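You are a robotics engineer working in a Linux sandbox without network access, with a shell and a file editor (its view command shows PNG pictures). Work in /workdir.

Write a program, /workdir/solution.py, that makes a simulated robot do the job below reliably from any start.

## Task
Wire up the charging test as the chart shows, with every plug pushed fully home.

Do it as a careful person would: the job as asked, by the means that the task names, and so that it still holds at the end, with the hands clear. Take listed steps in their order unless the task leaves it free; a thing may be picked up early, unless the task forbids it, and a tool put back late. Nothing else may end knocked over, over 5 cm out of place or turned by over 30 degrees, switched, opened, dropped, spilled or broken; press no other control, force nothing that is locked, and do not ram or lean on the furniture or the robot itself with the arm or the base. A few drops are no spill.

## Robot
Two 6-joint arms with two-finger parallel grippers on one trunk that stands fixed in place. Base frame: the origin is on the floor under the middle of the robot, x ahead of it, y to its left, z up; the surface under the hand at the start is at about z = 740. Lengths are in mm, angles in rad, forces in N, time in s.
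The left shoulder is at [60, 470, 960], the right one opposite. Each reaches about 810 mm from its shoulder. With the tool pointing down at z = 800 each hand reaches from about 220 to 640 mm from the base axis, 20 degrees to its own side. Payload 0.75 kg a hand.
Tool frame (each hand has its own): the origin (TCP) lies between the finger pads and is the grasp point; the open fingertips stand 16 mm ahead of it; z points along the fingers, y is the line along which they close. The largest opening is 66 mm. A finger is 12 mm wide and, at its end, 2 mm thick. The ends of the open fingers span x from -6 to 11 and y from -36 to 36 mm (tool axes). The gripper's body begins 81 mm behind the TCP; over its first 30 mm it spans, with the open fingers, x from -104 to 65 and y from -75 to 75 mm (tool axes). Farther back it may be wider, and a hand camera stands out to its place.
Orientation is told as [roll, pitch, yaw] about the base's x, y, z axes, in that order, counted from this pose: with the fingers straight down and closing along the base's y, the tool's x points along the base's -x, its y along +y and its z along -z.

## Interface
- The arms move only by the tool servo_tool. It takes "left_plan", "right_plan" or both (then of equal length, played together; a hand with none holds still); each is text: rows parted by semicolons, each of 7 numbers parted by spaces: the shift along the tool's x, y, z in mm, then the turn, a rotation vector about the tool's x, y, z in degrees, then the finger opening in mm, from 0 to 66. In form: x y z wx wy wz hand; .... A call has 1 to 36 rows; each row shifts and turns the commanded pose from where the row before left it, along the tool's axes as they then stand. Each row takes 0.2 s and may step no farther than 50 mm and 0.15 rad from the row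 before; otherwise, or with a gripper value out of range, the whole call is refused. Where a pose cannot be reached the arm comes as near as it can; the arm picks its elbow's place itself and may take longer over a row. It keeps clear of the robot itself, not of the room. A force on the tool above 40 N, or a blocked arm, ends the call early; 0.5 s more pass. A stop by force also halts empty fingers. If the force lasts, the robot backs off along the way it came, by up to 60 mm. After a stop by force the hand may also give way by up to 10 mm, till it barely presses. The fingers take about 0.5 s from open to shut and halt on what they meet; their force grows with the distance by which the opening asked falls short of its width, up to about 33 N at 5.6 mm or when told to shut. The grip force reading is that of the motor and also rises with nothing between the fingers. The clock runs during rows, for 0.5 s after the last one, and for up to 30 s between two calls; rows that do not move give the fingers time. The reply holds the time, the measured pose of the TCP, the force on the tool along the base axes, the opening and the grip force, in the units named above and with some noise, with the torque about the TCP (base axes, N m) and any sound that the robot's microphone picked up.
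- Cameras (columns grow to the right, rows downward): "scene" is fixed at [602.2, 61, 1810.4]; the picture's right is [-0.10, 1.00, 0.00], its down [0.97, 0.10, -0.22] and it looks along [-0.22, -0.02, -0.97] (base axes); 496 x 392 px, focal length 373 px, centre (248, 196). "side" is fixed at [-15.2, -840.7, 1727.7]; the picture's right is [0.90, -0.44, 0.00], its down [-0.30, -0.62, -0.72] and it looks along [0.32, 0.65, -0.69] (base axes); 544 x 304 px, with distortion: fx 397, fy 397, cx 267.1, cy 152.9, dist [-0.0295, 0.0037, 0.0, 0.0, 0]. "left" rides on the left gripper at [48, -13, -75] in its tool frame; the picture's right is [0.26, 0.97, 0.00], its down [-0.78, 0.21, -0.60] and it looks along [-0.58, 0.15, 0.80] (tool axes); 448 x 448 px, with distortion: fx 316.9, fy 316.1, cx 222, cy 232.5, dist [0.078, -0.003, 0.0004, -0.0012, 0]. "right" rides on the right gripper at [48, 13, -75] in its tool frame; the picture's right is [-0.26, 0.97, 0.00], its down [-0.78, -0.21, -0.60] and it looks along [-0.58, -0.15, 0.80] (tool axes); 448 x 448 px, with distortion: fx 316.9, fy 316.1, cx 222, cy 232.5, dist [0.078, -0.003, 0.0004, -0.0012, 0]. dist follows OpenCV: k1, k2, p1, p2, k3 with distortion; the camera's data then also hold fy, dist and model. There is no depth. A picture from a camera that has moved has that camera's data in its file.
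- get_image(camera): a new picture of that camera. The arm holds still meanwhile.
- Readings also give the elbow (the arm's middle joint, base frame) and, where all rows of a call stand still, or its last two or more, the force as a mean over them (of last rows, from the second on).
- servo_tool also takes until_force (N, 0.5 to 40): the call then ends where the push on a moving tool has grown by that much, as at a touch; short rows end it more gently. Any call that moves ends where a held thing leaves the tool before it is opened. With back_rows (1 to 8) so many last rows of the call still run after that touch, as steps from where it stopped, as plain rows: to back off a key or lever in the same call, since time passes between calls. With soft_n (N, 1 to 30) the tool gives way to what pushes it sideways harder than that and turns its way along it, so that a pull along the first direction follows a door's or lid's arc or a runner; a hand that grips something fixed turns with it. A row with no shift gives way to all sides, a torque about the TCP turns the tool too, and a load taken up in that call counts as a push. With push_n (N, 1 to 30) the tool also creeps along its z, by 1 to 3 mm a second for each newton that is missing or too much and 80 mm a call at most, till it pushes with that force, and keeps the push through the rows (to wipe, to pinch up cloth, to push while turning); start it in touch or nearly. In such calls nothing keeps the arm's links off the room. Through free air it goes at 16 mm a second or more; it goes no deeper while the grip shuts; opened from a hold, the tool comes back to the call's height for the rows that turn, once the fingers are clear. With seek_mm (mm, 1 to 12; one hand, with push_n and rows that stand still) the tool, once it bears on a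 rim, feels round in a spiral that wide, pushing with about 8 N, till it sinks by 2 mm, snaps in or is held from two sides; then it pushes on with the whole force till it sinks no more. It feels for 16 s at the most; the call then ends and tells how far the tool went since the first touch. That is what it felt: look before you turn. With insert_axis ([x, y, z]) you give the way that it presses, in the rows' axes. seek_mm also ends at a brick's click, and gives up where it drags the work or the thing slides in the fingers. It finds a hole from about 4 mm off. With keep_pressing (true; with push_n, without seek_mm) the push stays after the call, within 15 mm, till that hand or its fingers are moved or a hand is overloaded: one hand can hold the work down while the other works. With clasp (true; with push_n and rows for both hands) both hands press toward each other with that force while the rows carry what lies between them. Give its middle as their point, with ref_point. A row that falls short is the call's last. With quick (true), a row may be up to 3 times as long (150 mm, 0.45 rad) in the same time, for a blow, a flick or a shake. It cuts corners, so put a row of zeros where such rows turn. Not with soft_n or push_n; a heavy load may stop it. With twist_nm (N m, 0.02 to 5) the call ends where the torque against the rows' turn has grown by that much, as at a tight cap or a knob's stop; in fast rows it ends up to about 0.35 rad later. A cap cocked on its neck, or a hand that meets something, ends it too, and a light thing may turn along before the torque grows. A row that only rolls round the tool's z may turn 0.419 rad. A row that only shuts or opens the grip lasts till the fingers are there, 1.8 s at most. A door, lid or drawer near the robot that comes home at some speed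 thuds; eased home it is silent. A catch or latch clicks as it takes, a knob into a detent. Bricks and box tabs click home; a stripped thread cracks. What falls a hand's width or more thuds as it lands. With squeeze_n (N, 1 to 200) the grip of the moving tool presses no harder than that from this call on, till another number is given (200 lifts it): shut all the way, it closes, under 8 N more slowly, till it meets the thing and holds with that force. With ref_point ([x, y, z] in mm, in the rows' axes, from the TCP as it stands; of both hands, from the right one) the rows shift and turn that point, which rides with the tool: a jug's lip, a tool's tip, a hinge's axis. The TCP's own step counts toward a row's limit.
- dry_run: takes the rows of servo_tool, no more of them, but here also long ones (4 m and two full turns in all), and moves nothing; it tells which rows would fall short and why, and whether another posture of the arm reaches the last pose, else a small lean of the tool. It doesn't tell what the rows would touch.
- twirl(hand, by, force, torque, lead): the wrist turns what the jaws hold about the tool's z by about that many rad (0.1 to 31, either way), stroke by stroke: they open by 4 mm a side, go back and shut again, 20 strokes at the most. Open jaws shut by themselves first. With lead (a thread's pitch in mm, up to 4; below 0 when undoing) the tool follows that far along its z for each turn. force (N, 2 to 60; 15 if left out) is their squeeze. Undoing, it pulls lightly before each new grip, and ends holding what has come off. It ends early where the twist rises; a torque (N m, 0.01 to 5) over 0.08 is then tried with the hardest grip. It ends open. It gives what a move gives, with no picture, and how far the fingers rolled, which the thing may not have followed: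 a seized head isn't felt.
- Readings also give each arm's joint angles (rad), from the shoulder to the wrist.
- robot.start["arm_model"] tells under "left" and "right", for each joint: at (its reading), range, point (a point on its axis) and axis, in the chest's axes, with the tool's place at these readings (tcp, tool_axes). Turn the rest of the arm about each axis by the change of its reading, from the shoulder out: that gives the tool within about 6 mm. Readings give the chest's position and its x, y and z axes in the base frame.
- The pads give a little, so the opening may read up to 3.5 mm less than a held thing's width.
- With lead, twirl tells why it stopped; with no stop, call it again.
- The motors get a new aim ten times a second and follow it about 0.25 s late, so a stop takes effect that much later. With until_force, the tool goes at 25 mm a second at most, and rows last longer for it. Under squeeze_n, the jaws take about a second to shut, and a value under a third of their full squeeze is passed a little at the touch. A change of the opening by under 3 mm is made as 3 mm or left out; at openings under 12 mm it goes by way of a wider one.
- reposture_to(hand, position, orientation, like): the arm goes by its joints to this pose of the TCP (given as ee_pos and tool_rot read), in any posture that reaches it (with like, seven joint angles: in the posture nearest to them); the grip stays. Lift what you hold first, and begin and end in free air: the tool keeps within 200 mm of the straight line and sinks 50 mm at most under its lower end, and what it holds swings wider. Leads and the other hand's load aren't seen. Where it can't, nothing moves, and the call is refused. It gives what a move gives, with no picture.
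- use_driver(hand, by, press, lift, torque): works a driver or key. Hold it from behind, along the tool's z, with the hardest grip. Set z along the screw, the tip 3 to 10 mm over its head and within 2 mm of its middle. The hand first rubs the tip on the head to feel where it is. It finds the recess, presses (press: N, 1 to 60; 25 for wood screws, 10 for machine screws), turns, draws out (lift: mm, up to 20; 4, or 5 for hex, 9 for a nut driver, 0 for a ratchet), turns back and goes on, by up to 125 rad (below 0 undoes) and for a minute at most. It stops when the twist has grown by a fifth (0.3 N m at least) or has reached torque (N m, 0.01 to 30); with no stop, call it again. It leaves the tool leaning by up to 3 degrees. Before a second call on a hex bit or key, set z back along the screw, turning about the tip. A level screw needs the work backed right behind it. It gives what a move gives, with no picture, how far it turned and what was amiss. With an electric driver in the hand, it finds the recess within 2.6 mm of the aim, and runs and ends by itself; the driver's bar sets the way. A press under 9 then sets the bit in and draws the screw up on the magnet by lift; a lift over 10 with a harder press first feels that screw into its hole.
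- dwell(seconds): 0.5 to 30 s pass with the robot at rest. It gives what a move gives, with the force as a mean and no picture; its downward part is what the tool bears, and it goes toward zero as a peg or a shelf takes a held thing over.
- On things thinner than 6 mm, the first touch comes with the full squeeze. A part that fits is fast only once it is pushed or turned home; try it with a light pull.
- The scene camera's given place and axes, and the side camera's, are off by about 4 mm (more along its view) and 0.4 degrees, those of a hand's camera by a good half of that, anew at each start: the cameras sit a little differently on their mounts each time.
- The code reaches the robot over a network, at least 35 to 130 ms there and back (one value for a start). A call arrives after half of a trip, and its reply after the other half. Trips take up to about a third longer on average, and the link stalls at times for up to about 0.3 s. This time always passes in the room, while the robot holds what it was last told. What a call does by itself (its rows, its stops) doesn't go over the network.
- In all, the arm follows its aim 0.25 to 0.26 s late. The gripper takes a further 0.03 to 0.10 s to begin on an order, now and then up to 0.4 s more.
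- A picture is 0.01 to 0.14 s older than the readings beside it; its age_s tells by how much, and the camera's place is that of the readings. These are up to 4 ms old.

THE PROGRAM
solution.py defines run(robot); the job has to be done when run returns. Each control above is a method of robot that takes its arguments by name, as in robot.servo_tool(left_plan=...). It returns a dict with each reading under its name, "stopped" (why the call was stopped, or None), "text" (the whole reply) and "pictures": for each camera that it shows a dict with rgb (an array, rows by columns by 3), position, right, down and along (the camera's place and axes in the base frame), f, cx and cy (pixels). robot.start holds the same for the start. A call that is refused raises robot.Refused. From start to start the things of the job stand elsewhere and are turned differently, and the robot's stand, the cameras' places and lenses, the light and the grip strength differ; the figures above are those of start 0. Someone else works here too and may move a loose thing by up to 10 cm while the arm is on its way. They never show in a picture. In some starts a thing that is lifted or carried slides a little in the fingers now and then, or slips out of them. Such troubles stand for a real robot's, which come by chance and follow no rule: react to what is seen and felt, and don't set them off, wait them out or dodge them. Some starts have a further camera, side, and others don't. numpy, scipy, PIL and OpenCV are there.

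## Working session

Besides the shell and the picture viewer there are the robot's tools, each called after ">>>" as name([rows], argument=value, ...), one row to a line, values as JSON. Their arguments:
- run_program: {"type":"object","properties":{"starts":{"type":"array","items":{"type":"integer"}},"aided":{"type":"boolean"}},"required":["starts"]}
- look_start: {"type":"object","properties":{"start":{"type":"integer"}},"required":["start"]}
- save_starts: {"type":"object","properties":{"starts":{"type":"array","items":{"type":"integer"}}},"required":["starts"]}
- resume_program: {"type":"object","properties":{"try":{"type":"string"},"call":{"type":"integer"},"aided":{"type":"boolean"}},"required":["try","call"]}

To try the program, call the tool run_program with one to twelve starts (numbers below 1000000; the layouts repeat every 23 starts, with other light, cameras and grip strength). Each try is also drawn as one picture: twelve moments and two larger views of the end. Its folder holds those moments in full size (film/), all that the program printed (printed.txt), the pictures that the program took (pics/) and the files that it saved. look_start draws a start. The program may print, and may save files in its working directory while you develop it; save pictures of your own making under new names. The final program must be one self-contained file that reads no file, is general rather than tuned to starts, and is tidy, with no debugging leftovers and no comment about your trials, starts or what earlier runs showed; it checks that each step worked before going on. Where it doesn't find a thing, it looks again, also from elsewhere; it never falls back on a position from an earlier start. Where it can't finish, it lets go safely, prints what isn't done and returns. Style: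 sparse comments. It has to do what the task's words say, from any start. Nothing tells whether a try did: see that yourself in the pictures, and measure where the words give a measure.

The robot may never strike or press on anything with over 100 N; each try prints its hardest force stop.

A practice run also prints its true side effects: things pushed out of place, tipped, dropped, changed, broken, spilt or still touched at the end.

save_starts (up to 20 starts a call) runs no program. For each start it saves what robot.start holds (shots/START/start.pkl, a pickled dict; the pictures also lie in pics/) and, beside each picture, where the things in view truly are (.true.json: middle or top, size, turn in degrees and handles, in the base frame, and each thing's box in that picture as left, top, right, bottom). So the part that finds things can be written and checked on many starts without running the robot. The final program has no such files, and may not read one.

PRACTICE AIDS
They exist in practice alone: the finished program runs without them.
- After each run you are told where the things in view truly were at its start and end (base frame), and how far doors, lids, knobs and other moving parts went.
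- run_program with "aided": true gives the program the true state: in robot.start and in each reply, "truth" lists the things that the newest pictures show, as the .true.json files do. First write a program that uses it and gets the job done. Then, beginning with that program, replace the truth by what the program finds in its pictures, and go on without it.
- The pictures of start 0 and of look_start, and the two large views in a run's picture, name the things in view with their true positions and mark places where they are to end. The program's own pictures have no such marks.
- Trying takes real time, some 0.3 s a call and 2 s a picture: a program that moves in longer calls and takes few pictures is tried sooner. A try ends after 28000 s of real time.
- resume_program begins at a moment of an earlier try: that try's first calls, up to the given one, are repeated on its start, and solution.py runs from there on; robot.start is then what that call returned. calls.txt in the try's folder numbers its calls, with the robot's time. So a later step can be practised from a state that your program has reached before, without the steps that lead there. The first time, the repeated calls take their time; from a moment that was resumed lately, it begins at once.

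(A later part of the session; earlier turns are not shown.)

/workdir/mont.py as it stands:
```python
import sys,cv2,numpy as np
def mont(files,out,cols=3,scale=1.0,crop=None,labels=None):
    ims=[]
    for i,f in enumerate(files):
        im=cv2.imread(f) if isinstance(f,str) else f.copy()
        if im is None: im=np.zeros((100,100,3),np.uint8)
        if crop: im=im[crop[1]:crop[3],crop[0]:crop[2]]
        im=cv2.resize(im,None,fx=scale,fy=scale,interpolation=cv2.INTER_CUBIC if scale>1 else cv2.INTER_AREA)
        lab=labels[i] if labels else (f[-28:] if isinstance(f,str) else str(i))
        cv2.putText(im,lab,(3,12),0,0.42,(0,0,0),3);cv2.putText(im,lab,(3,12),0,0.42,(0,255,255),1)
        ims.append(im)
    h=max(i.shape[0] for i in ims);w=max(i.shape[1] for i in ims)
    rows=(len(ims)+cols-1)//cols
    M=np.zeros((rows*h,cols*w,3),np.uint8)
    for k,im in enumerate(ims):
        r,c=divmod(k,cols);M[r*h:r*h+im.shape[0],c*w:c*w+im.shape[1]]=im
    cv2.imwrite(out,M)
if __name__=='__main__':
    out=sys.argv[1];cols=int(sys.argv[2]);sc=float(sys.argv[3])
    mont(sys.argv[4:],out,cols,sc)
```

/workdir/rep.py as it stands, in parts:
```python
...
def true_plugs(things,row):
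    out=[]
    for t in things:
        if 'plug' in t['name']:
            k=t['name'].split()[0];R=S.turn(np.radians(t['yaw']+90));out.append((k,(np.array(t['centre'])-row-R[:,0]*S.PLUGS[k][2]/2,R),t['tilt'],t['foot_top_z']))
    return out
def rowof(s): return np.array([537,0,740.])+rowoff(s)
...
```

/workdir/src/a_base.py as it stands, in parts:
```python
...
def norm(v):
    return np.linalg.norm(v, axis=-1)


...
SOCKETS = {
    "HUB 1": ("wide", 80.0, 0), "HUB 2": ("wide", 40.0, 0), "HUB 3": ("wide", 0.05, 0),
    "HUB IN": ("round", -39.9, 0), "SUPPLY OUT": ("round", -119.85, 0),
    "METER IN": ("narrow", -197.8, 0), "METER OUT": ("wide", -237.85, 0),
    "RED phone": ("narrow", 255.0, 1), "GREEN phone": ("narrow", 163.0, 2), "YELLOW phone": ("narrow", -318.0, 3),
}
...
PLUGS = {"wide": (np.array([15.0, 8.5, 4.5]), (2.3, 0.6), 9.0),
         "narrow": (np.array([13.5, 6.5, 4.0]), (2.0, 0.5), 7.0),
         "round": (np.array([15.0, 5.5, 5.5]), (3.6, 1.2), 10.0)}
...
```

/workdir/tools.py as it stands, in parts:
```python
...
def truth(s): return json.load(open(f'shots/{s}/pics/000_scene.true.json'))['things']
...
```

```bash
cd /workdir && cat src/e_hand.py src/f_job.py
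```

```text
# ---------------------------------------------------------------- handling plugs

BODY = np.array(list(itertools.product(np.linspace(-104, 65, 7), np.linspace(-75, 75, 9), (-81, -111))))
DECK_X = 170.0
LIFT, STAND_OFF = 62.0, 28.0


def jaws(tilt, flip=0, along=-2.0):
    """The tool's pose in the frame of the plug that it pinches."""
    R = lean(tilt, math.pi * flip)
    return np.array([along, 0, 3.9 * abs(math.sin(math.radians(tilt))) - 2.7]) - R @ PINCH, R


def at_height(pose, z):
    return np.r_[pose[0][:2], z], pose[1]


class Way:
    """One arm's way to take a plug and bring it to a goal, rated by the room that its joints have."""

    def __init__(self, cell, arm, plug, goal, tilt, flip=0):
        self.arm, self.plug, self.goal, self.tilt, self.flip = arm, plug, goal, tilt, flip
        self.rating, self.posture, start = -1.0, None, plug.level()
        route = [chain(pose, jaws(tilt, flip)) for pose in (start, at_height(start, LIFT), at_height(goal, LIFT), goal)]
        ends = route[0], route[-1]
        if all(max(map(arm.links.room, arm.postures(pose))) > 0.06 for pose in ends) and \
                all(cell.clear(arm, shifted(pose, EZ * z), plug) for pose in ends for z in (0, 15, 30)):
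            ease, self.posture = max(((arm.ease(route, q), q) for q in arm.postures(raised(route[0]))), key=lambda o: o[0])
            if ease > 0.06:
                self.rating = 0.4 + min(ease, 0.25) - 0.004 * (40 - tilt) - 0.05 * flip


def best_way(cell, plug, goal, tilts=(40, 32, 24, 15), flips=(0,)):
    ways = [Way(cell, arm, plug, goal, *how) for arm in cell.arms.values() for how in itertools.product(tilts, flips)]
    way = max(ways, key=lambda way: way.rating)
    return way if way.rating > 0 else None


class Hold:
    """A plug in a hand; held is its pose in the tool frame."""

    def __init__(self, cell, arm, plug, held):
        self.cell, self.arm, self.plug, self.held = cell, arm, plug, held
        self.reach = plug.half[0] + plug.nose

    def pose(self):
        return chain(self.arm.pose(), self.held)

    def tool(self, pose):
        return chain(pose, inverse(self.held))

    def move(self, *poses, **how):
        reply = self.arm.move(*map(self.tool, poses), **how)
        if self.arm.width < self.plug.across() - 4.5:
            raise Trouble("the plug slipped out of the fingers")
        return reply

    def look(self, mm, degrees):
        """Finds how the plug lies in the fingers and where the hand is against the devices."""
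        view, before = self.cell.frame(self.arm, self.cell.picture(self.arm.name)), self.pose()
        R = np.kron(np.eye(2), before[1])
        for sigma, reaches in ((spread(mm, degrees), (6, 4, 3, 2, 2)), (spread([4, 0.5, 2], [2, 8, 2]), (22, 14, 8, 4, 2, 2))):
            pose, _, share = fit_plug(view, self.plug.kind, before, R @ np.diag(sigma ** 2) @ R.T, reaches)
            log("   hand %.2f" % share, show(gap(pose, before)), "w", self.arm.width)  #D
            if share > 0.6:
                break
        snap(view, "hand", [plug_outline(view, self.plug.kind, pose)[0]])  #D
        if share > 0.4:
            self.held = chain(inverse(self.arm.pose()), pose)
        view.cover(plug_corners(self.plug.kind, self.pose()), 3)
        self.cell.absorb(view, self.arm)
        return share > 0.4

    def facing(self, socket, depth, aside=(0, 0)):
        """The plug's pose with its tip that deep in a socket."""
        return chain(self.cell.belief.socket(socket), (np.array([depth - self.reach, *aside]), np.eye(3)))

    def tip(self, socket):
        """Where the tip is in the socket's frame."""
        return chain(inverse(self.cell.belief.socket(socket)), chain(self.pose(), (EX * self.reach, np.eye(3))))[0]

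    def touched(self, depth):
        """The tip is on the face, not that deep: the plug lies elsewhere along the camera's ray."""
        ray = unit(self.held[0] + self.held[1][:, 0] * self.plug.half[0] - self.cell.belief.mount(self.arm)[0])
        self.held = shifted(self.held, -ray * depth / (ray @ self.held[1][:, 0]))

    def back_phone(self, socket):
        """Slides a phone that sits forward in its cradle against the back stop."""
        belief, part = self.cell.belief, SOCKETS[socket][2]
        if part and belief.phones()[part - 1, 0] < -2:
            log("back phone", belief.phones()[part - 1])  #D
            self.move(self.facing(socket, -4))
            self.move(self.facing(socket, 0), step=1.5, push=3, ramp=2)
            belief.x[1 + 3 * part] = 0
            belief.loosen(part, [1.5, 0.5, 0.005])
            self.move(self.facing(socket, 0), step=2.5, push=5, ramp=2)
            log("backed", self.tip(socket))  #D

    def press(self, socket):
        """Pushes harder for as long as the plug goes in; tells whether it seems to be home."""
        snaps, first = self.cell.snaps, self.tip(socket)[0]
        for force in (15, 19, 23, 27, 31):
            reply = self.move(shifted(self.pose(), EX * 0.8), push=force, ramp=2)
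            depth = self.tip(socket)[0]
            log("   press", force, self.tip(socket), self.arm.force)  #D
            if self.cell.snaps > snaps:
                return True
            if reply["stopped"] or force >= 19 and depth < 3.5 and depth < first + 1.5:
                break
        return depth > self.plug.nose - 1.5

    def insert(self, socket):
        """Taps the tip on the socket, aiming anew after each miss, and pushes the plug home."""
        grid = np.moveaxis(np.mgrid[-3:3.01:0.1, -3:3.01:0.1], 0, -1)
        chance = np.exp(-0.5 * (norm(grid) / 0.45) ** 2) + 0.03 * np.exp(-0.5 * (norm(grid) / 1.5) ** 2)
        catch, drift, snaps = 0.5 if self.plug.kind == "narrow" else 0.7, np.zeros(2), self.cell.snaps
        for tap in range(16):
            self.back_phone(socket)
            aim = grid.reshape(-1, 2)[cv2.GaussianBlur(chance, (0, 0), 5).argmax()]
            self.move(self.facing(socket, -4, aim - drift), ramp=2)
            before = self.tip(socket)  #D
            self.move(self.facing(socket, 0.3, aim - drift), step=1.5, push=10, ramp=3)
            landed = self.tip(socket)
            log("  tap", tap, "aim", aim, "drift", drift, "from", before, "landed", landed, self.arm.force)  #D
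            if self.cell.snaps > snaps or landed[0] > 1.6 and self.press(socket):
                return
            if not self.look(0.2, [0.5, 2, 0.5]):
                raise Trouble("the plug cannot be made out in the fingers")
            log("   seen", self.tip(socket))  #D
            drift = np.clip(drift + 0.5 * (landed[1:] - aim), -3, 3)
            chance *= 1 - 0.85 / (1 + (np.abs(grid - self.tip(socket)[1:]).max(-1) / catch) ** 6)
            self.touched(np.clip(0.7 * (self.tip(socket)[0] - 0.4), -3, 3))
        raise Trouble("the plug does not go in")

    def release(self):
        """Drops the push, opens the fingers and draws them back."""
        arm = self.arm
        if arm.load.any():
            arm.move(arm.pose(), ramp=4)
        arm.grip(self.plug.across() + 11)
        arm.move(chain(arm.pose(), (-EZ * 36, np.eye(3))), step=12, rest=1)

    def lay(self, pose):
        here, pose = self.pose(), at_height(pose, self.plug.across() / 2 if self.plug.kind == "round" else self.plug.half[2])
        self.move(at_height(here, LIFT), at_height(pose, LIFT), shifted(pose, EZ * 8), step=25)
        self.move(shifted(pose, EZ * 1.5), step=3)
        self.release()


def pinch(cell, arm, plug, grip):
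    """Closes in on a plug that has just been seen and shuts the fingers on it."""
    take = chain(plug.level(), grip)
    arm.settle(shifted(take, EZ * 9), within=1.5, tries=3)
    arm.move(take, step=3)
    miss = arm.settle(take, within=1.1, tries=2)
    view, R = cell.frame(arm, cell.picture(arm.name)), np.kron(np.eye(2), plug.level()[1])
    doubt = R @ np.diag(spread([1.2, 1.2, 0.7], [1, 0.5, 2]) ** 2) @ R.T
    pose, _, share = fit_plug(view, plug.kind, plug.pose, doubt, (7, 4, 3, 2, 2))
    log("  at miss %.1f share %.2f" % (miss, share), show(gap(pose, plug.pose)), show(gap(arm.pose(), take)))  #D
    snap(view, "at", [plug_outline(view, plug.kind, pose)[0]])  #D
    if miss > 4 or share < 0.35:
        raise Trouble("the fingers did not come down around the plug")
    place, R = chain(inverse(arm.pose()), (pose[0], turn(heading(pose[1]))))
    held = place * [1, 0, 1], rod(EY * unrod(R @ grip[1])[1]) @ grip[1].T
    arm.grip(0)
    log("  width", arm.width, plug.across())  #D
    return Hold(cell, arm, plug, held)


# ---------------------------------------------------------------- the job

class Job:
    def __init__(self, robot):
        self.cell, self.hold = Cell(robot), None
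        self.stations, self.leads, self.survey = {}, [], None
        self.failures = dict.fromkeys(CHART, 0)

    def calibrate(self):
        """Finds the cameras on the hands, the devices, and how each arm's readings are off."""
        cell, start = self.cell, self.cell.robot.start["pictures"]
        views = {name: View(picture) for name, picture in start.items()}
        for attempt in range(4):
            fits = {name: find_mount(views[name], cell.arms[name].mount, cell.arms[name].width) for name in HANDS}
            for name, (mount, share) in fits.items():
                if share > 0.7:
                    cell.arms[name].mount = mount
            log("mounts", [f[1] for f in fits.values()])  #D
            rows = [find_row(View(start[c]) if not attempt else cell.picture(c), BENCH_Z) for c in start if c not in HANDS]
            if attempt > 1:
                rows = [find_row(cell.picture(name), BENCH_Z) for name in HANDS]
            score, row = max(rows, key=lambda found: found[0])
            log("row", score, row)  #D
            if score > 0.2 and min(share for _, share in fits.values()) > 0.7:
                cell.belief = Belief(row)
                if all(self.calibrate_arm(arm, views[name]) for name, arm in cell.arms.items()):
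                    return
            cell.belief = Belief([0, 0, BENCH_Z, 0])
            for arm in cell.arms.values():
                arm.opening = OPEN
                arm.travel((np.array([300, (330 - 50 * attempt) * arm.side, 260]), lean(0, -0.15 * attempt * arm.side)))
            views = {name: cell.picture(name) for name in HANDS}
        raise Trouble("the devices were not found")

    def calibrate_arm(self, arm, view):
        cell = self.cell
        cell.belief.absorb(cell.frame(arm, view), arm) if norm(view.given[0] - arm.links.forward(arm.q)[0]) < 110 else None
        cell.take_turn(arm)
        good = 0
        for x, y, z, tilt, yaw in ((-170, 180, 180, 10, 0), (-120, 130, 90, 35, -0.4), (-110, 260, 80, 30, 0.2)):
            pose = np.array([x, y * arm.side, z]), lean(tilt, yaw * arm.side)
            arm.travel(pose, arm.postures(pose)[0])
            good += cell.absorb(cell.frame(arm, cell.picture(arm.name)), arm) > 0.6
        log("calibrated", arm.name, good, cell.belief.x[:13], np.degrees(cell.belief.x[cell.belief.OFFSET[arm.name]]))  #D
        return good >= 2

    def look_around(self, height):
        cell, views = self.cell, []
        if height not in self.stations:
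            self.stations[height] = choose_stations(cell, height)
        for arm, pose in sorted(self.stations[height], key=lambda station: station[0] is not cell.active):
            cell.take_turn(arm)
            arm.opening = OPEN
            arm.travel(pose, arm.postures(pose)[0])
            views.append(cell.look(arm))
        self.check_seated(views)
        self.survey = Survey([Layer(view, cell.solids()) for view in views])

    def measure_gap(self, view, socket):
        """How far the plug in a socket stands out, or None if no plug is seen there."""
        plug = self.cell.plug_in(socket)
        size = view.focal[0] / norm(plug.pose[0] - view.pose[0])
        pose, _, share = fit_plug(view, plug.kind, plug.pose, np.diag(spread([4, 0.5, 0.4], 1) ** 2), (5, 4, 3, 2, 2), int(4 + 4 * size))
        score = contrast(view, plug.kind, pose)
        log("  gap", socket, "%.2f %.2f" % (share, score), show(gap(pose, plug.pose)))  #D
        self.fitted = pose  #D
        if share > 0.5 and score > 0.3 and norm(pose[0][1:] - plug.pose[0][1:]) < 2.5:
            return plug.pose[0][0] - pose[0][0]

    def check_seated(self, views):
        """Looks closely at each plug that does not plainly sit home in these pictures."""
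        for socket in sorted(self.cell.seated):
            corners = plug_corners(SOCKETS[socket][0], self.cell.plug_in(socket).pose, 2)
            out = self.measure_gap(max(views, key=lambda view: sharpness(view, corners).min()), socket)
            if out is None or out > 2:
                self.revisit(socket)

    def revisit(self, socket):
        cell = self.cell
        plug = cell.plug_in(socket)
        way = best_way(cell, plug, plug.pose)
        arm, grip = way.arm, jaws(way.tilt)
        cell.take_turn(arm)
        arm.opening = plug.across() + 11
        arm.travel(chain(chain(plug.pose, grip), (-EZ * 36, np.eye(3))), way.posture)
        self.verify(arm, socket, grip)

    def verify(self, arm, socket, grip, heard=False):
        """With the open hand just behind a socket: notes whether its plug is home, and presses it in if not."""
        cell = self.cell
        cell.seated.add(socket)
        for _ in range(3):
            view = cell.look(arm)
            out = self.measure_gap(view, socket)
            snap(view, "after", [plug_outline(view, SOCKETS[socket][0], self.fitted)[0]])  #D
            if heard if out is None else out < 2.2 + heard:
                return
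            if out is None:
                break
            plug = cell.plug_in(socket)
            plug.pose = shifted(plug.pose, -EX * out)
            self.hold = pinch(cell, arm, plug, grip)
            snaps = cell.snaps
            self.hold.move(self.hold.pose(), push=10, ramp=3)
            self.hold.press(socket)
            heard = cell.snaps > snaps
            self.let_go()
        if out is None:
            cell.seated.discard(socket)
        else:
            cell.doubtful.add(socket)
        raise Trouble(f"the plug is not home in {socket}")

    def choose(self, link):
        """The plug to fetch next for a connection, its socket, and its other end."""
        cell, black = self.cell, SOCKETS[link[0]][0] == "round"
        links = [c for c in CHART if (SOCKETS[c[0]][0] == "round") == black and not set(c) <= cell.seated]
        seated = [cell.plug_in(socket) for c in links for socket in c if socket in cell.seated]
        kinds = [SOCKETS[socket][0] for socket in link]
        leads = self.survey.leads(kinds, len(links), seated, self.leads)
        self.leads = leads + [lead for lead in self.leads if lead[0].kind != kinds[0]]
        sure = 6 - 2 * self.failures[link]
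        for socket, other in (link, link[::-1]):
            if other in cell.seated:
                for a, b, margin in leads:
                    if other in (a.socket, b.socket) and margin > sure:
                        return (a, socket, b) if b.socket else (b, socket, a)
                raise Trouble(f"the cord from {other} cannot be followed")
        loose = sorted((lead for lead in leads if not (lead[0].socket or lead[1].socket)),
                       key=lambda lead: lead[0].pose[0][1] + lead[1].pose[0][1])
        empty = sorted((c for c in links if not set(c) & cell.seated), key=lambda c: SOCKETS[c[0]][1] + SOCKETS[c[1]][1])
        if not loose or len(loose) < len(empty) and self.failures[link] < 2:
            raise Trouble("a lead is missing")
        a, b, _ = loose[min(empty.index(link), len(loose) - 1)]
        if black and a.pose[0][1] > b.pose[0][1]:
            a, b = b, a

        def bother(plug, socket, mate):
            drag = max(0, norm(mate.tail() - cell.plug_in(socket).tail()) - 230)
            return drag + 40 * (plug is b) + 100 * (not plug.upright() or not best_way(cell, plug, self.before(socket)))

        options = sorted([(a, link[0], b), (b, link[1], a)], key=lambda option: bother(*option))
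        return options[self.failures[link] // 2 % 2]

    def before(self, socket):
        return shifted(self.cell.plug_in(socket).pose, -EX * 6)

    def staging(self, plug, socket, mate):
        """A way to a clear place on the bench from where the plug can be brought to its socket."""
        spots, goal = [], self.before(socket)
        for x, y, yaw in itertools.product(range(-80, -221, -28), range(-420, 421, 30), (0, -0.6, 0.6)):
            spot = Plug(plug.kind, (np.array([x, y, plug.half[2]]), turn(yaw)))
            away = norm(spot.pose[0] - plug.pose[0])
            if away > 35 and not (mate.socket and norm(spot.tail() - mate.tail()) > 215):
                cost = 0.5 * away + 0.7 * norm(spot.pose[0] - goal[0]) + 25 * abs(yaw)
                spots.append((cost + 0.5 * self.survey.mess(spot.pose, -22, 26, 0.5, 20), spot))
        for _, spot in sorted(spots, key=lambda option: option[0]):
            around = [shifted(spot.pose, d) for d in (EY * 20, -EY * 20)]
            if all(best_way(self.cell, Plug(plug.kind, pose), goal, (40, 24)) for pose in around):
                way = best_way(self.cell, plug, spot.pose, (40, 24, 10, -10), (0, 1))
                if way:
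                    return way
        raise Trouble("the plug is out of reach")

    def pick(self, way):
        """Takes a plug from the bench and lifts it."""
        cell, arm, plug, survey = self.cell, way.arm, way.plug, self.survey
        edge, (back, front) = plug.across() / 2, (-4, 9) if way.flip else (-9, 4)

        def bother(along, space):
            return survey.mess(plug.level(), along + back, along + front, edge + 2, edge + space + 4) + \
                1.5 * abs(along + 2) + 3 * (7 - space)

        along, space = min(itertools.product((-8, -5, -2, 1, 4, 6), (7, 4.5)), key=lambda option: bother(*option))
        grip, draped = jaws(way.tilt, way.flip, along), survey.mess(plug.level(), along, 26, edge + 4, edge + 10) > 14
        log("pick", arm.name, plug.kind, plug.pose[0], "tilt", way.tilt, way.flip, "rating %.2f" % way.rating, along, space, draped, way.posture)  #D
        cell.take_turn(arm)
        arm.opening = plug.across() + 2 * space
        arm.travel(shifted(chain(plug.level(), grip), EZ * 28), way.posture)
        view = cell.look(arm)
        seen = identify(view, plug.kind, plug.pose[0], heading(plug.pose[1]), 4, 25)
        log("  above %.2f" % seen.score, seen.upright(), show(gap(seen.pose, plug.pose)))  #D
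        snap(view, "above", [plug_outline(view, plug.kind, seen.pose)[0]])  #D
        if seen.score < 0.5 or norm(seen.pose[0] - plug.pose[0]) > 12:
            raise Trouble("the plug is no longer there")
        if seen.across() > plug.across():
            arm.grip(seen.across() + 2 * space)
        hold = self.hold = pinch(cell, arm, seen, grip)
        if abs(arm.width + 1.1 - seen.across()) > 1.6:
            self.let_go()
            raise Trouble("the fingers did not shut on the plug alone")
        hold.look(0.7, [2, 0.5, 2])
        out = chain(hold.pose(), (np.array([-28, 0, 5]), np.eye(3)))
        if not (draped and cell.clear(arm, hold.tool(out), plug)):
            out = hold.pose()
        hold.move(out, at_height(out, LIFT), step=14)
        return hold

    def fetch(self, plug, socket, mate, restage):
        cell = self.cell
        way = plug.upright() and not restage and best_way(cell, plug, self.before(socket))
        if not way:
            way = self.staging(plug, socket, mate)
            log("STAGE", way.goal[0], heading(way.goal[1]))  #D
            hold = self.pick(way)
            hold.lay(way.goal)
            plug.pose, self.hold = way.goal, None
            return
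        hold = self.pick(way)
        if not hold.plug.upright():
            raise Trouble("the plug lies on its side")
        front = hold.facing(socket, -STAND_OFF)
        hold.move(at_height(front, LIFT), front, step=25, rest=1)
        hold.look(0.5, [1, 2, 1])
        hold.move(hold.facing(socket, -6), step=8)
        if not hold.look(0.3, [0.5, 1, 0.5]):
            raise Trouble("the plug cannot be made out in the fingers")
        snaps = cell.snaps
        hold.insert(socket)
        self.let_go()
        plug.pose = cell.plug_in(socket).pose
        self.verify(way.arm, socket, jaws(way.tilt), cell.snaps > snaps)
        log("SEATED", socket)  #D

    def let_go(self):
        hold, self.hold = self.hold, None
        hold.release()

    def recover(self):
        """Lays down whatever is held and lifts the hands."""
        hold, self.hold = self.hold, None
        if hold and hold.pose()[0][2] > 15 and hold.arm.width > 4:
            try:
                here = hold.pose()
                spot = np.r_[min(here[0][0], -95), here[0][1:]], turn(heading(here[1]))
                hold.move(spot, step=12, ramp=3)
                hold.lay(spot)
                return
            except Trouble:
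                pass
        if hold:
            hold.release()

    def open_links(self):
        return [link for link in CHART if not set(link) <= self.cell.seated - self.cell.doubtful]

    def work(self):
        self.calibrate()
        restage = False
        for _ in range(45):
            link = min(self.open_links(), key=lambda c: self.failures[c] // 5, default=None)
            if link and self.failures[link] >= 10:
                return
            try:
                self.look_around((240, 200, 275)[self.failures.get(link, 0) % 3])
                if not link:
                    return
                log("=====", link)  #D
                self.fetch(*self.choose(link), restage)
                restage = False
            except (Trouble, self.cell.robot.Refused) as trouble:
                log("TROUBLE", trouble)  #D
                self.failures[link or CHART[-1]] += 1
                self.recover()


def run(robot):
    job = Job(robot)
    try:
        job.work()
    except Trouble as trouble:
        print("Stopped:", trouble)
    job.recover()
    for arm in job.cell.arms.values():
        arm.park()
    for link in job.open_links():
        print("Not done: %s to %s" % link)
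```

```bash
cd /workdir && ls runs | tail -20 && ls runs/015_start2 | head -20 && cat pv.py rep.py && ls shots/0 shots/0/pics
```

```text
004_start2
004_start7
005_start0
006_start0
007_start0
008_start0
009_start0
010_start0
011_start0
012_start0
013_start0
013_start10
013_start16
013_start19
013_start3
013_start5
014_start0
015_start0
015_start2
015_start7
calls.txt
film
film.png
log.pkl
pics
printed.txt
s_0035_survey.jpg
s_0038_above.jpg
s_0043_at.jpg
s_0045_hand.jpg
s_0048_hand.jpg
s_0050_hand.jpg
s_0059_after.jpg
s_0076_survey.jpg
s_0080_above.jpg
s_0086_at.jpg
s_0088_hand.jpg
s_0091_hand.jpg
s_0093_hand.jpg
s_0101_after.jpg
from tools import *
import sys
def files(run,s,a,b,kinds=None):
    f=sorted(glob.glob(f'/workdir/runs/{run}*_start{s}/s_*.jpg'))
    return [x for x in f if a<=int(x.split('s_')[-1][:4])<=b and (not kinds or any(k in x for k in kinds))]
def tile(f,w=400,h=330):
    im=cv2.imread(f)
    if 'survey' not in f: im=im[120:880,:]
    k=min(w/im.shape[1],h/im.shape[0]);return cv2.resize(im,None,fx=k,fy=k,interpolation=cv2.INTER_AREA)
def view(fs,cols=4,w=400,h=330): mont([tile(f,w,h) for f in fs],'v/a.jpg',cols,labels=[f.split('_start')[-1] for f in fs])
if __name__=='__main__':
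    a=sys.argv[1:];fs=[]
    for spec in a:
        p=spec.split(':');fs+=files(p[0],p[1],int(p[2]),int(p[3]),p[4].split(',') if len(p)>4 else ['above','_at','hand','after'])
    view(fs,*((2,780,290) if 'survey' in fs[0] else (5,310,270) if len(fs)>12 else ()))
from tools import *
import solution as S
np.set_printoptions(linewidth=220, suppress=True, precision=2)
S.log=lambda *a,**k:print(*a,**k)
class Rep:
    def __init__(s,run):
        s.L=log(run);s.start=s.L[0];s.cell=S.Cell(s);s.B=s.cell.belief
        for h,arm in s.cell.arms.items(): arm.mount=S.find_mount(S.View(s.start['pictures'][h]),arm.mount,arm.width)[0]
    def at(s,i):
        r=s.L[i];s.B.x=r['x'].copy()
        if r.get('doubt') is not None: s.B.doubt=r['doubt'].copy()
        j=i
        while 'left_ee_pos' not in s.L[j]: j-=1
        for h,a in s.cell.arms.items():
            a.read(s.L[j])
            if 'mount' in r: a.mount=r['mount'][h]
        if r['pictures']:
            h=list(r['pictures'])[0];v=S.View(r['pictures'][h])
            if h in S.HANDS: return s.cell.arms[h],s.cell.frame(s.cell.arms[h],v)
def draw(v,pts=(),scale=2,crop=None):
    im=cv2.resize(v.rgb[...,::-1],None,fx=scale,fy=scale,interpolation=cv2.INTER_CUBIC)
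    for k,P in enumerate(pts):
        if len(P):
            for u in v.project(np.array(P)): cv2.circle(im,tuple(int(x) for x in ((u+.5)*scale-.5)*16),14,[(255,0,255),(0,255,0),(255,255,0),(0,0,255)][k%4],-1,cv2.LINE_AA,4)
    if crop:
        c=v.project(np.array(pts[0])).mean(0)*scale;im=cv2.getRectSubPix(im,(crop,crop),tuple(map(float,c)))
    return np.ascontiguousarray(im[::-1,::-1])
def sheet(ims,cols,out='v/m.jpg'):
    ims=list(ims)+[ims[0]*0]*(-len(ims)%cols)
    cv2.imwrite(out,np.vstack([np.hstack(ims[i:i+cols]) for i in range(0,len(ims),cols)]))

def quiet(): S.log=lambda *a,**k:None
def pics(R): return [i for i,r in enumerate(R.L) if i and r['pictures']]
def seen(R,i):
    arm,v=R.at(i);v.share=R.B.absorb(v,arm);return v
def true_plugs(things,row):
    out=[]
    for t in things:
        if 'plug' in t['name']:
            k=t['name'].split()[0];R=S.turn(np.radians(t['yaw']+90));out.append((k,(np.array(t['centre'])-row-R[:,0]*S.PLUGS[k][2]/2,R),t['tilt'],t['foot_top_z']))
    return out
def rowof(s): return np.array([537,0,740.])+rowoff(s)
def path(p):
    trail,i,L=p;out=[]
    for place,par in trail[::-1]: out.append(place[i]);i=par[i]
    return np.array(out)
def mosaic(sv):
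    b=sv.quality.argmax(0)
    return (np.take_along_axis(np.array([l.flat for l in sv.layers]),b[None,...,None],0)[0]*(sv.quality.max(0)>0)[...,None]).clip(0,255).astype(np.uint8)[...,::-1].copy()
def mark(im,p):
    for q in [p]:
        c=np.array([[1,1],[1,-1],[-1,-1],[-1,1]])*q.half[:2];c=np.r_[c[:1],[[q.half[0]+q.nose,0]],c[1:]]@q.pose[1][:2,:2].T+q.pose[0][:2]
        cv2.polylines(im,[((c-S.Layer.CORNER)[:,::-1]*16).astype(np.int32)],True,{'wide':(255,0,0),'narrow':(0,160,0),'round':(0,0,255)}[q.kind],1,cv2.LINE_AA,4)
shots/0:
pics
start.pkl

shots/0/pics:
000_left.json
000_left.png
000_left.true.json
000_right.json
000_right.png
000_right.true.json
000_scene.json
000_scene.png
000_scene.true.json
000_side.json
000_side.png
000_side.true.json
```

View /workdir/start0/pics/000_scene.png

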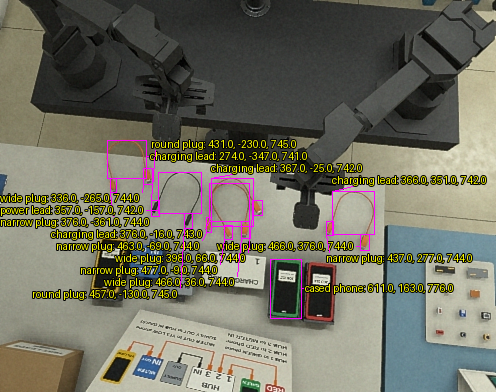

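```bash
cd /workdir && for s in 0 2 7; do echo "== $s"; grep "=====\|SEATED\|TROUBLE\|STAGE\|Error\|pop" runs/015_start$s/say.txt | cut -c1-110 | head -70; done
```

```text
== 0
[35] ===== ('HUB 1', 'GREEN phone')
[60] SEATED HUB 1
[80] ===== ('HUB 1', 'GREEN phone')
[80] STAGE [-108.    0.    4.] 0.0
[114] ===== ('HUB 1', 'GREEN phone')
[135] SEATED GREEN phone
[153] ===== ('HUB 2', 'RED phone')
[173] SEATED HUB 2
[191] ===== ('HUB 2', 'RED phone')
[213] SEATED RED phone
[231] ===== ('HUB 3', 'METER IN')
[231] TROUBLE the plug is out of reach
[248] ===== ('HUB 3', 'METER IN')
[248] TROUBLE the plug is out of reach
[263] ===== ('HUB 3', 'METER IN')
[263] STAGE [-80. -90.   4.] 0.0
[294] ===== ('HUB 3', 'METER IN')
[294] TROUBLE the plug is out of reach
[317] ===== ('HUB 3', 'METER IN')
[317] TROUBLE the plug is out of reach
[334] ===== ('HUB 3', 'METER IN')
[356] SEATED METER IN
[357] TROUBLE it found no way there; nothing moved
[373] ===== ('METER OUT', 'YELLOW phone')
[398] SEATED METER OUT
[415] ===== ('METER OUT', 'YELLOW phone')
[442] SEATED YELLOW phone
[459] ===== ('SUPPLY OUT', 'HUB IN')
[471] REPLY None ['heard: pop']
[483] SEATED SUPPLY OUT
[502] TROUBLE the plug is not home in METER OUT
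[523] TROUBLE the plug is not home in YELLOW phone
[542] ===== ('METER OUT', 'YELLOW phone')
[542] TROUBLE a lead is missing
[557] ===== ('METER OUT', 'YELLOW phone')
[557] TROUBLE a lead is missing
[572] ===== ('METER OUT', 'YELLOW phone')
[572] TROUBLE a lead is missing
[589] ===== ('METER OUT', 'YELLOW phone')
[589] TROUBLE a lead is missing
[606] ===== ('SUPPLY OUT', 'HUB IN')
[615] TROUBLE the fingers did not come down around the plug
[632] ===== ('SUPPLY OUT', 'HUB IN')
[658] SEATED HUB IN
[673] ===== ('HUB 3', 'METER IN')
[695] SEATED HUB 3
[712] ===== ('METER OUT', 'YELLOW phone')
[712] TROUBLE a lead is missing
[735] ===== ('METER OUT', 'YELLOW phone')
[735] TROUBLE a lead is missing
[752] ===== ('METER OUT', 'YELLOW phone')
[752] TROUBLE a lead is missing
[767] ===== ('METER OUT', 'YELLOW phone')
[773] REPLY None ['heard: pop']
[796] SEATED METER OUT
[817] TROUBLE the plug is not home in METER IN
[834] ===== ('HUB 3', 'METER IN')
[834] TROUBLE the plug is out of reach
[856] ===== ('HUB 3', 'METER IN')
[856] TROUBLE the plug is out of reach
[875] ===== ('HUB 3', 'METER IN')
[875] TROUBLE the plug is out of reach
[890] ===== ('HUB 3', 'METER IN')
[890] TROUBLE the plug is out of reach
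[912] ===== ('HUB 3', 'METER IN')
[912] TROUBLE the plug is out of reach
[933] ===== ('METER OUT', 'YELLOW phone')
[933] STAGE [ -80. -240.    4.] 0.0
[939] TROUBLE the plug is no longer there
== 2
[35] ===== ('HUB 1', 'GREEN phone')
[59] SEATED HUB 1
[76] ===== ('HUB 1', 'GREEN phone')
[101] SEATED GREEN phone
[118] ===== ('HUB 2', 'RED phone')
[141] SEATED HUB 2
[156] ===== ('HUB 2', 'RED phone')
[167] REPLY None ['heard: pop']
[186] SEATED RED phone
[204] TROUBLE the plug is not home in GREEN phone
[219] ===== ('HUB 1', 'GREEN phone')
[244] SEATED GREEN phone
[263] ===== ('HUB 3', 'METER IN')
[263] TROUBLE a lead is missing
[280] ===== ('HUB 3', 'METER IN')
[281] TROUBLE it found no way there; nothing moved
[296] ===== ('HUB 3', 'METER IN')
[325] SEATED METER IN
[340] ===== ('HUB 3', 'METER IN')
[372] SEATED HUB 3
[387] ===== ('METER OUT', 'YELLOW phone')
[418] SEATED METER OUT
[435] ===== ('METER OUT', 'YELLOW phone')
[460] SEATED YELLOW phone
[481] ===== ('SUPPLY OUT', 'HUB IN')
[503] SEATED SUPPLY OUT
[522] ===== ('SUPPLY OUT', 'HUB IN')
[605] SEATED HUB IN
== 7
[35] ===== ('HUB 1', 'GREEN phone')
[62] SEATED HUB 1
[76] ===== ('HUB 1', 'GREEN phone')
[123] SEATED GREEN phone
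[139] ===== ('HUB 2', 'RED phone')
[165] SEATED HUB 2
[181] ===== ('HUB 2', 'RED phone')
[211] SEATED RED phone
[227] ===== ('HUB 3', 'METER IN')
[262] SEATED HUB 3
[276] ===== ('HUB 3', 'METER IN')
[339] TROUBLE the plug does not go in
[363] ===== ('HUB 3', 'METER IN')
[388] SEATED METER IN
[403] ===== ('METER OUT', 'YELLOW phone')
[431] SEATED METER OUT
[448] ===== ('METER OUT', 'YELLOW phone')
[510] TROUBLE the plug does not go in
[536] ===== ('METER OUT', 'YELLOW phone')
[601] TROUBLE the plug does not go in
[626] ===== ('METER OUT', 'YELLOW phone')
[674] SEATED YELLOW phone
[691] ===== ('SUPPLY OUT', 'HUB IN')
[691] TROUBLE a lead is missing
[710] ===== ('SUPPLY OUT', 'HUB IN')
[722] REPLY None ['heard: pop']
[735] SEATED SUPPLY OUT
[758] TROUBLE the plug is not home in METER OUT
[778] ===== ('METER OUT', 'YELLOW phone')
[778] TROUBLE the plug is out of reach
[792] ===== ('METER OUT', 'YELLOW phone')
[792] TROUBLE the plug is out of reach
[811] ===== ('METER OUT', 'YELLOW phone')
[811] TROUBLE the plug is out of reach
[829] ===== ('SUPPLY OUT', 'HUB IN')
[850] SEATED HUB IN
[868] ===== ('METER OUT', 'YELLOW phone')
[868] TROUBLE the plug is out of reach
[882] ===== ('METER OUT', 'YELLOW phone')
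[882] TROUBLE the plug is out of reach
[901] ===== ('METER OUT', 'YELLOW phone')
[901] TROUBLE the plug is out of reach
[919] ===== ('METER OUT', 'YELLOW phone')
[919] TROUBLE the plug is out of reach
[934] ===== ('METER OUT', 'YELLOW phone')
[934] TROUBLE the plug is out of reach
```

```bash
cd /workdir && python3 pv.py 015:2:0:330:survey && ls runs/015_start2/*survey*
```

```text
runs/015_start2/s_0035_survey.jpg
runs/015_start2/s_0076_survey.jpg
runs/015_start2/s_0118_survey.jpg
runs/015_start2/s_0156_survey.jpg
runs/015_start2/s_0219_survey.jpg
runs/015_start2/s_0263_survey.jpg
runs/015_start2/s_0280_survey.jpg
runs/015_start2/s_0296_survey.jpg
runs/015_start2/s_0340_survey.jpg
runs/015_start2/s_0387_survey.jpg
runs/015_start2/s_0435_survey.jpg
runs/015_start2/s_0481_survey.jpg
runs/015_start2/s_0522_survey.jpg
```

View /workdir/v/a.jpg

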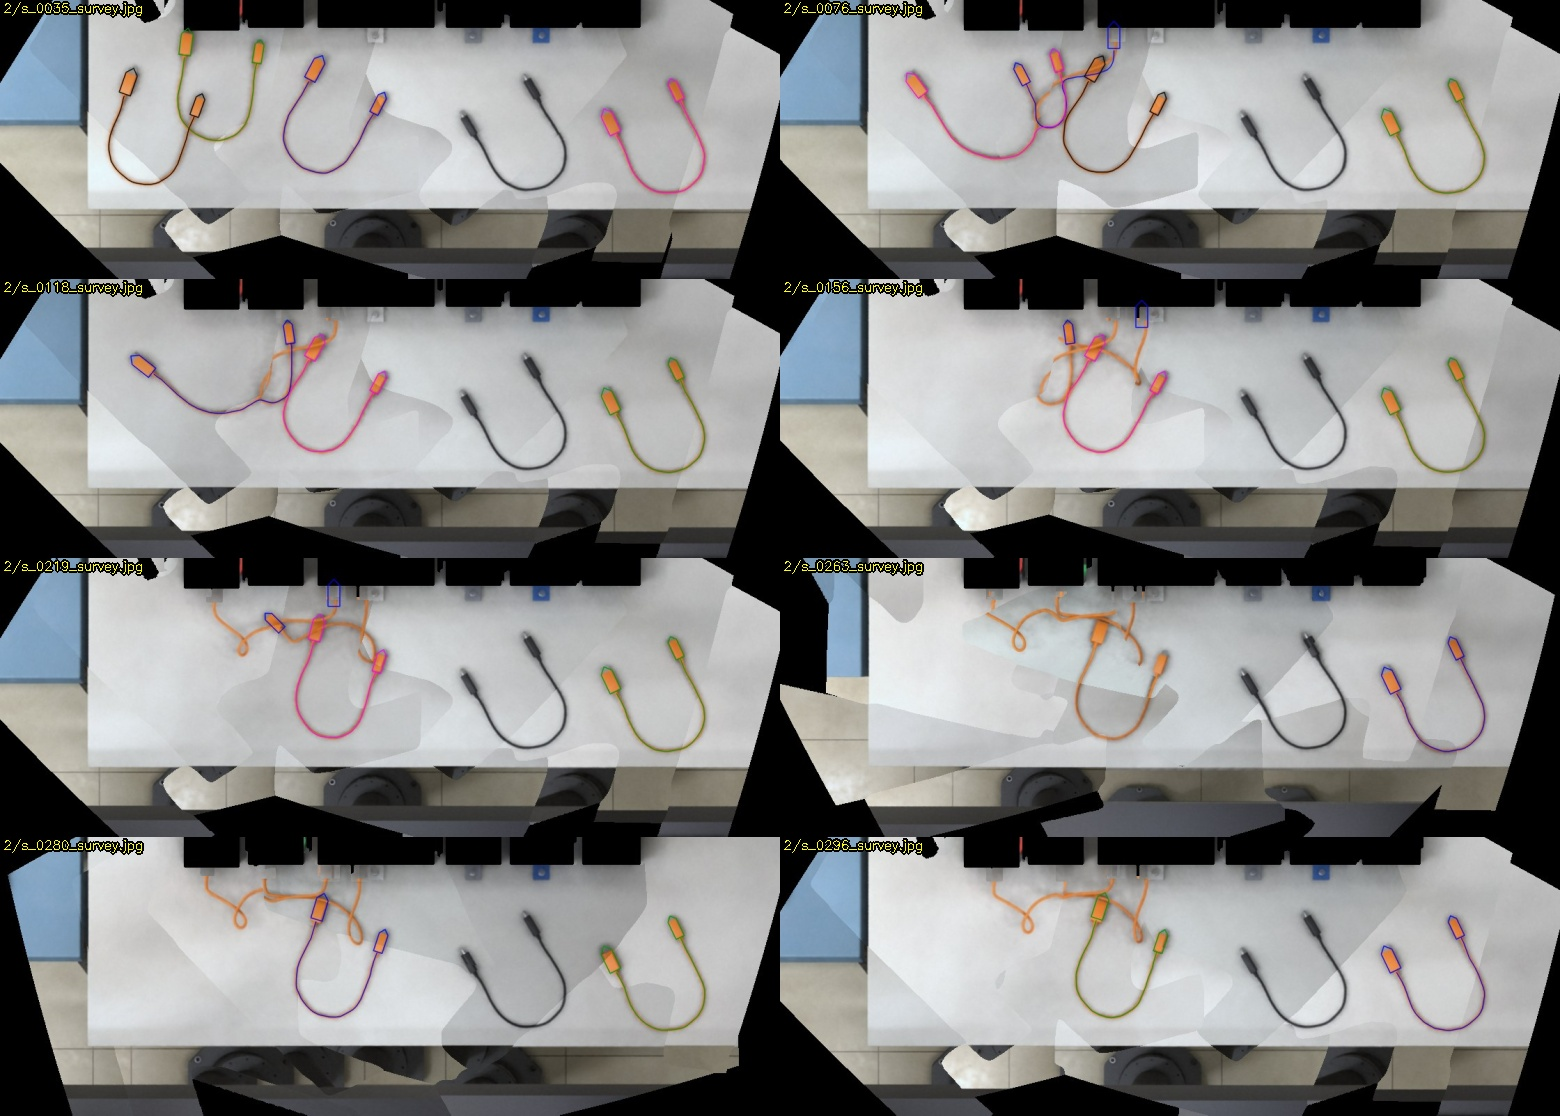

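```bash
cd /workdir && cat tools.py && python3 - <<'E'
import json
t=json.load(open('shots/0/pics/000_scene.true.json'))
print(type(t), t if isinstance(t,dict) and len(str(t))<300 else str(t)[:1800])
E
nproc; python3 -c "import mujoco" 
```

```text
import pickle,json,glob,os,numpy as np,cv2
from scipy.spatial.transform import Rotation as Rot
from mont import mont
def start(s): return pickle.load(open(f'shots/{s}/start.pkl','rb'))
def truth(s): return json.load(open(f'shots/{s}/pics/000_scene.true.json'))['things']
def rowoff(s):
    # offset of the row against start 0
    L=[(0,0),(0,0),(-50,-50),(-50,0),(0,-50),(-50,50),(-50,0),(0,50),(-50,100),(0,0),(0,-100),(-50,-50),(-50,-50),(-100,-50),(-50,50),(0,0),(-50,0),(-50,-50),(0,-100),(0,-100),(0,-50),(-50,100),(0,0)]
    return np.array([*L[s%23],0.])
def camRt(p):
    R=np.array([p['right'],p['down'],p['along']],float); u,_,v=np.linalg.svd(R); return u@v,np.array(p['position'],float)
def proj(p,X,Rt=None):
    R,t=Rt or camRt(p); Y=(np.asarray(X,float)-t)@R.T
    x=Y[...,0]/Y[...,2];y=Y[...,1]/Y[...,2]
    d=p.get('dist',np.zeros(5)); r2=x*x+y*y; k=1+d[0]*r2+d[1]*r2*r2
    xd=x*k+2*d[2]*x*y+d[3]*(r2+2*x*x); yd=y*k+d[2]*(r2+2*y*y)+2*d[3]*x*y
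    return np.stack([p['f']*xd+p['cx'],p.get('fy',p['f'])*yd+p['cy']],-1)
def rect(p,o,u,v,nu,nv,Rt=None):
    g=np.mgrid[0:nv,0:nu]; X=np.array(o,float)+g[1][...,None]*np.array(u,float)+g[0][...,None]*np.array(v,float)
    m=proj(p,X,Rt).astype(np.float32)
    return cv2.remap(np.ascontiguousarray(p['rgb'][...,::-1]),m[...,0],m[...,1],cv2.INTER_CUBIC)
def log(run): 
    d=sorted(glob.glob(f'runs/{run}*'))[0]
    return pickle.load(open(d+'/log.pkl','rb'))
<class 'dict'> {'time_s': 0.0, 'things': [{'name': 'charging lead', 'centre': [366.0, 351.0, 742.0], 'corners': [[324.0, 326.0, 742.0], [415.0, 283.0, 744.0], [442.0, 384.0, 744.0], [347.0, 395.0, 742.0]], 'top_z': 744.0, 'box': [332, 191, 374, 234]}, {'name': 'wide plug', 'centre': [466.0, 376.0, 744.0], 'size': [17.0, 9.0, 39.0], 'yaw': -106.0, 'tilt': 90, 'foot_top_z': [740.0, 749.0], 'box': [360, 234, 369, 250]}, {'name': 'narrow plug', 'centre': [437.0, 277.0, 744.0], 'size': [13.0, 8.0, 34.0], 'yaw': -106.0, 'tilt': 90, 'foot_top_z': [740.0, 748.0], 'box': [326, 221, 333, 235]}, {'name': 'charging lead', 'centre': [367.0, -25.0, 742.0], 'corners': [[315.0, -19.0, 742.0], [373.0, -69.0, 742.0], [459.0, -23.0, 744.0], [377.0, 52.0, 744.0]], 'top_z': 744.0, 'box': [211, 178, 253, 226]}, {'name': 'wide plug', 'centre': [398.0, 66.0, 744.0], 'size': [17.0, 9.0, 39.0], 'yaw': -56.0, 'tilt': 90, 'foot_top_z': [740.0, 749.0], 'box': [252, 200, 262, 215]}, {'name': 'narrow plug', 'centre': [477.0, -9.0, 744.0], 'size': [13.0, 8.0, 34.0], 'yaw': -54.0, 'tilt': 90, 'foot_top_z': [740.0, 748.0], 'box': [224, 225, 232, 239]}, {'name': 'charging lead', 'centre': [376.0, -16.0, 743.0], 'corners': [[350.0, 24.0, 742.0], [342.0, -52.0, 745.0], [441.0, -70.0, 744.0], [441.0, 37.0, 744.0]], 'top_z': 746.0, 'box': [209, 183, 249, 221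]}, {'name': 'wide plug', 'centre': [466.0, 36.0, 744.0], 'size': [17.0, 9.0, 39.0], 'yaw': -92.0, 'tilt': 90, 'foot_top_z': [740.0, 749.0], 'box': [241, 221, 249, 238]}, {'name': 'narrow plug', 'centre': [463.0, -69.0, 744.0], 'size': [13.0, 8.0, 34.0], 'yaw': -88.0, 'tilt': 90, 'foot_top_z': [740.0, 748.0], 'box': [206, 217, 211, 232]}, {'name': 'charging lead', 'centre': [274.0, -347.0, 741.0], 'corners': [[231.0, -325.0, 738.0], [257.0, -393.0, 741.0], [355.0, -370.
2
```

```bash
cd /workdir && cat > lay.py <<'E'
from rep import *
def leads(s):
    T=truth(s);row=rowof(s);out=[]
    for i,t in enumerate(T):
        if 'lead' in t['name']:
            ps=[x for x in T[i+1:i+3] if 'plug' in x['name']]
            P=true_plugs(ps,row);c=np.array(t['corners'])-row
            out.append((t['name'],P,c))
    return out
def ucord(P):
    (k1,(p1,R1),_,_),(k2,(p2,R2),_,_)=P
    a=p1-R1[:,0]*15;b=p2-R2[:,0]*14
    t=np.linspace(0,1,60)[:,None]
    for h in np.arange(20,400,3):
        c=(1-t)**3*a+3*(1-t)**2*t*(a-R1[:,0]*h)+3*(1-t)*t*t*(b-R2[:,0]*h)+t**3*b
        if S.norm(np.diff(c,axis=0)).sum()>296: break
    return c
if __name__=='__main__':
  ims=[]
  for s in range(23):
    im=np.full((210,520,3),255,np.uint8);f=lambda p:(np.c_[260-p[:,1]*.5,30-p[:,0]*.5]*16).astype(np.int32)
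    for sol in S.SOLIDS: cv2.fillPoly(im,[f(np.array([[0,sol[0,1]],[0,sol[1,1]],[40,sol[1,1]],[40,sol[0,1]]]))],(200,200,200),cv2.LINE_AA,4)
    for k,y,_ in S.SOCKETS.values(): cv2.polylines(im,[f(np.array([[0,y],[12,y]]))],False,(0,0,0),2,cv2.LINE_AA,4)
    x=277-rowof(s)[0];cv2.polylines(im,[f(np.array([[x,-500],[x,500]]))],False,(200,200,255),1,cv2.LINE_AA,4)
    y=-rowof(s)[1];cv2.polylines(im,[f(np.array([[0,y],[-340,y]]))],False,(200,255,200),1,cv2.LINE_AA,4)
    for (n,P,c),col in zip(leads(s),[(255,0,0),(0,150,0),(255,0,255),(0,120,255),(0,0,0)]):
        if 'power' in n: col=(0,0,0)
        if len(P)==2: cv2.polylines(im,[f(ucord(P))],False,col,1,cv2.LINE_AA,4)
        for k,(p,R),_,_ in P:
            h=S.PLUGS[k][0];q=np.array([[1,1,0],[1,-1,0],[-1,-1,0],[-1,1,0]])*h@R.T+p
            (cv2.fillPoly(im,[f(q)],col,cv2.LINE_AA,4) if k=='wide' else cv2.polylines(im,[f(q)],True,col,1,cv2.LINE_AA,4))
    cv2.putText(im,str(s),(3,20),0,.6,(0,0,255),2);cv2.rectangle(im,(0,0),(519,209),(120,120,120));ims.append(im)
  ims.append(ims[0]*0)
  cv2.imwrite('v/a.png',np.vstack([np.hstack(ims[i:i+3]) for i in range(0,24,3)]))
E
python3 lay.py
```

```text
(no output)
```

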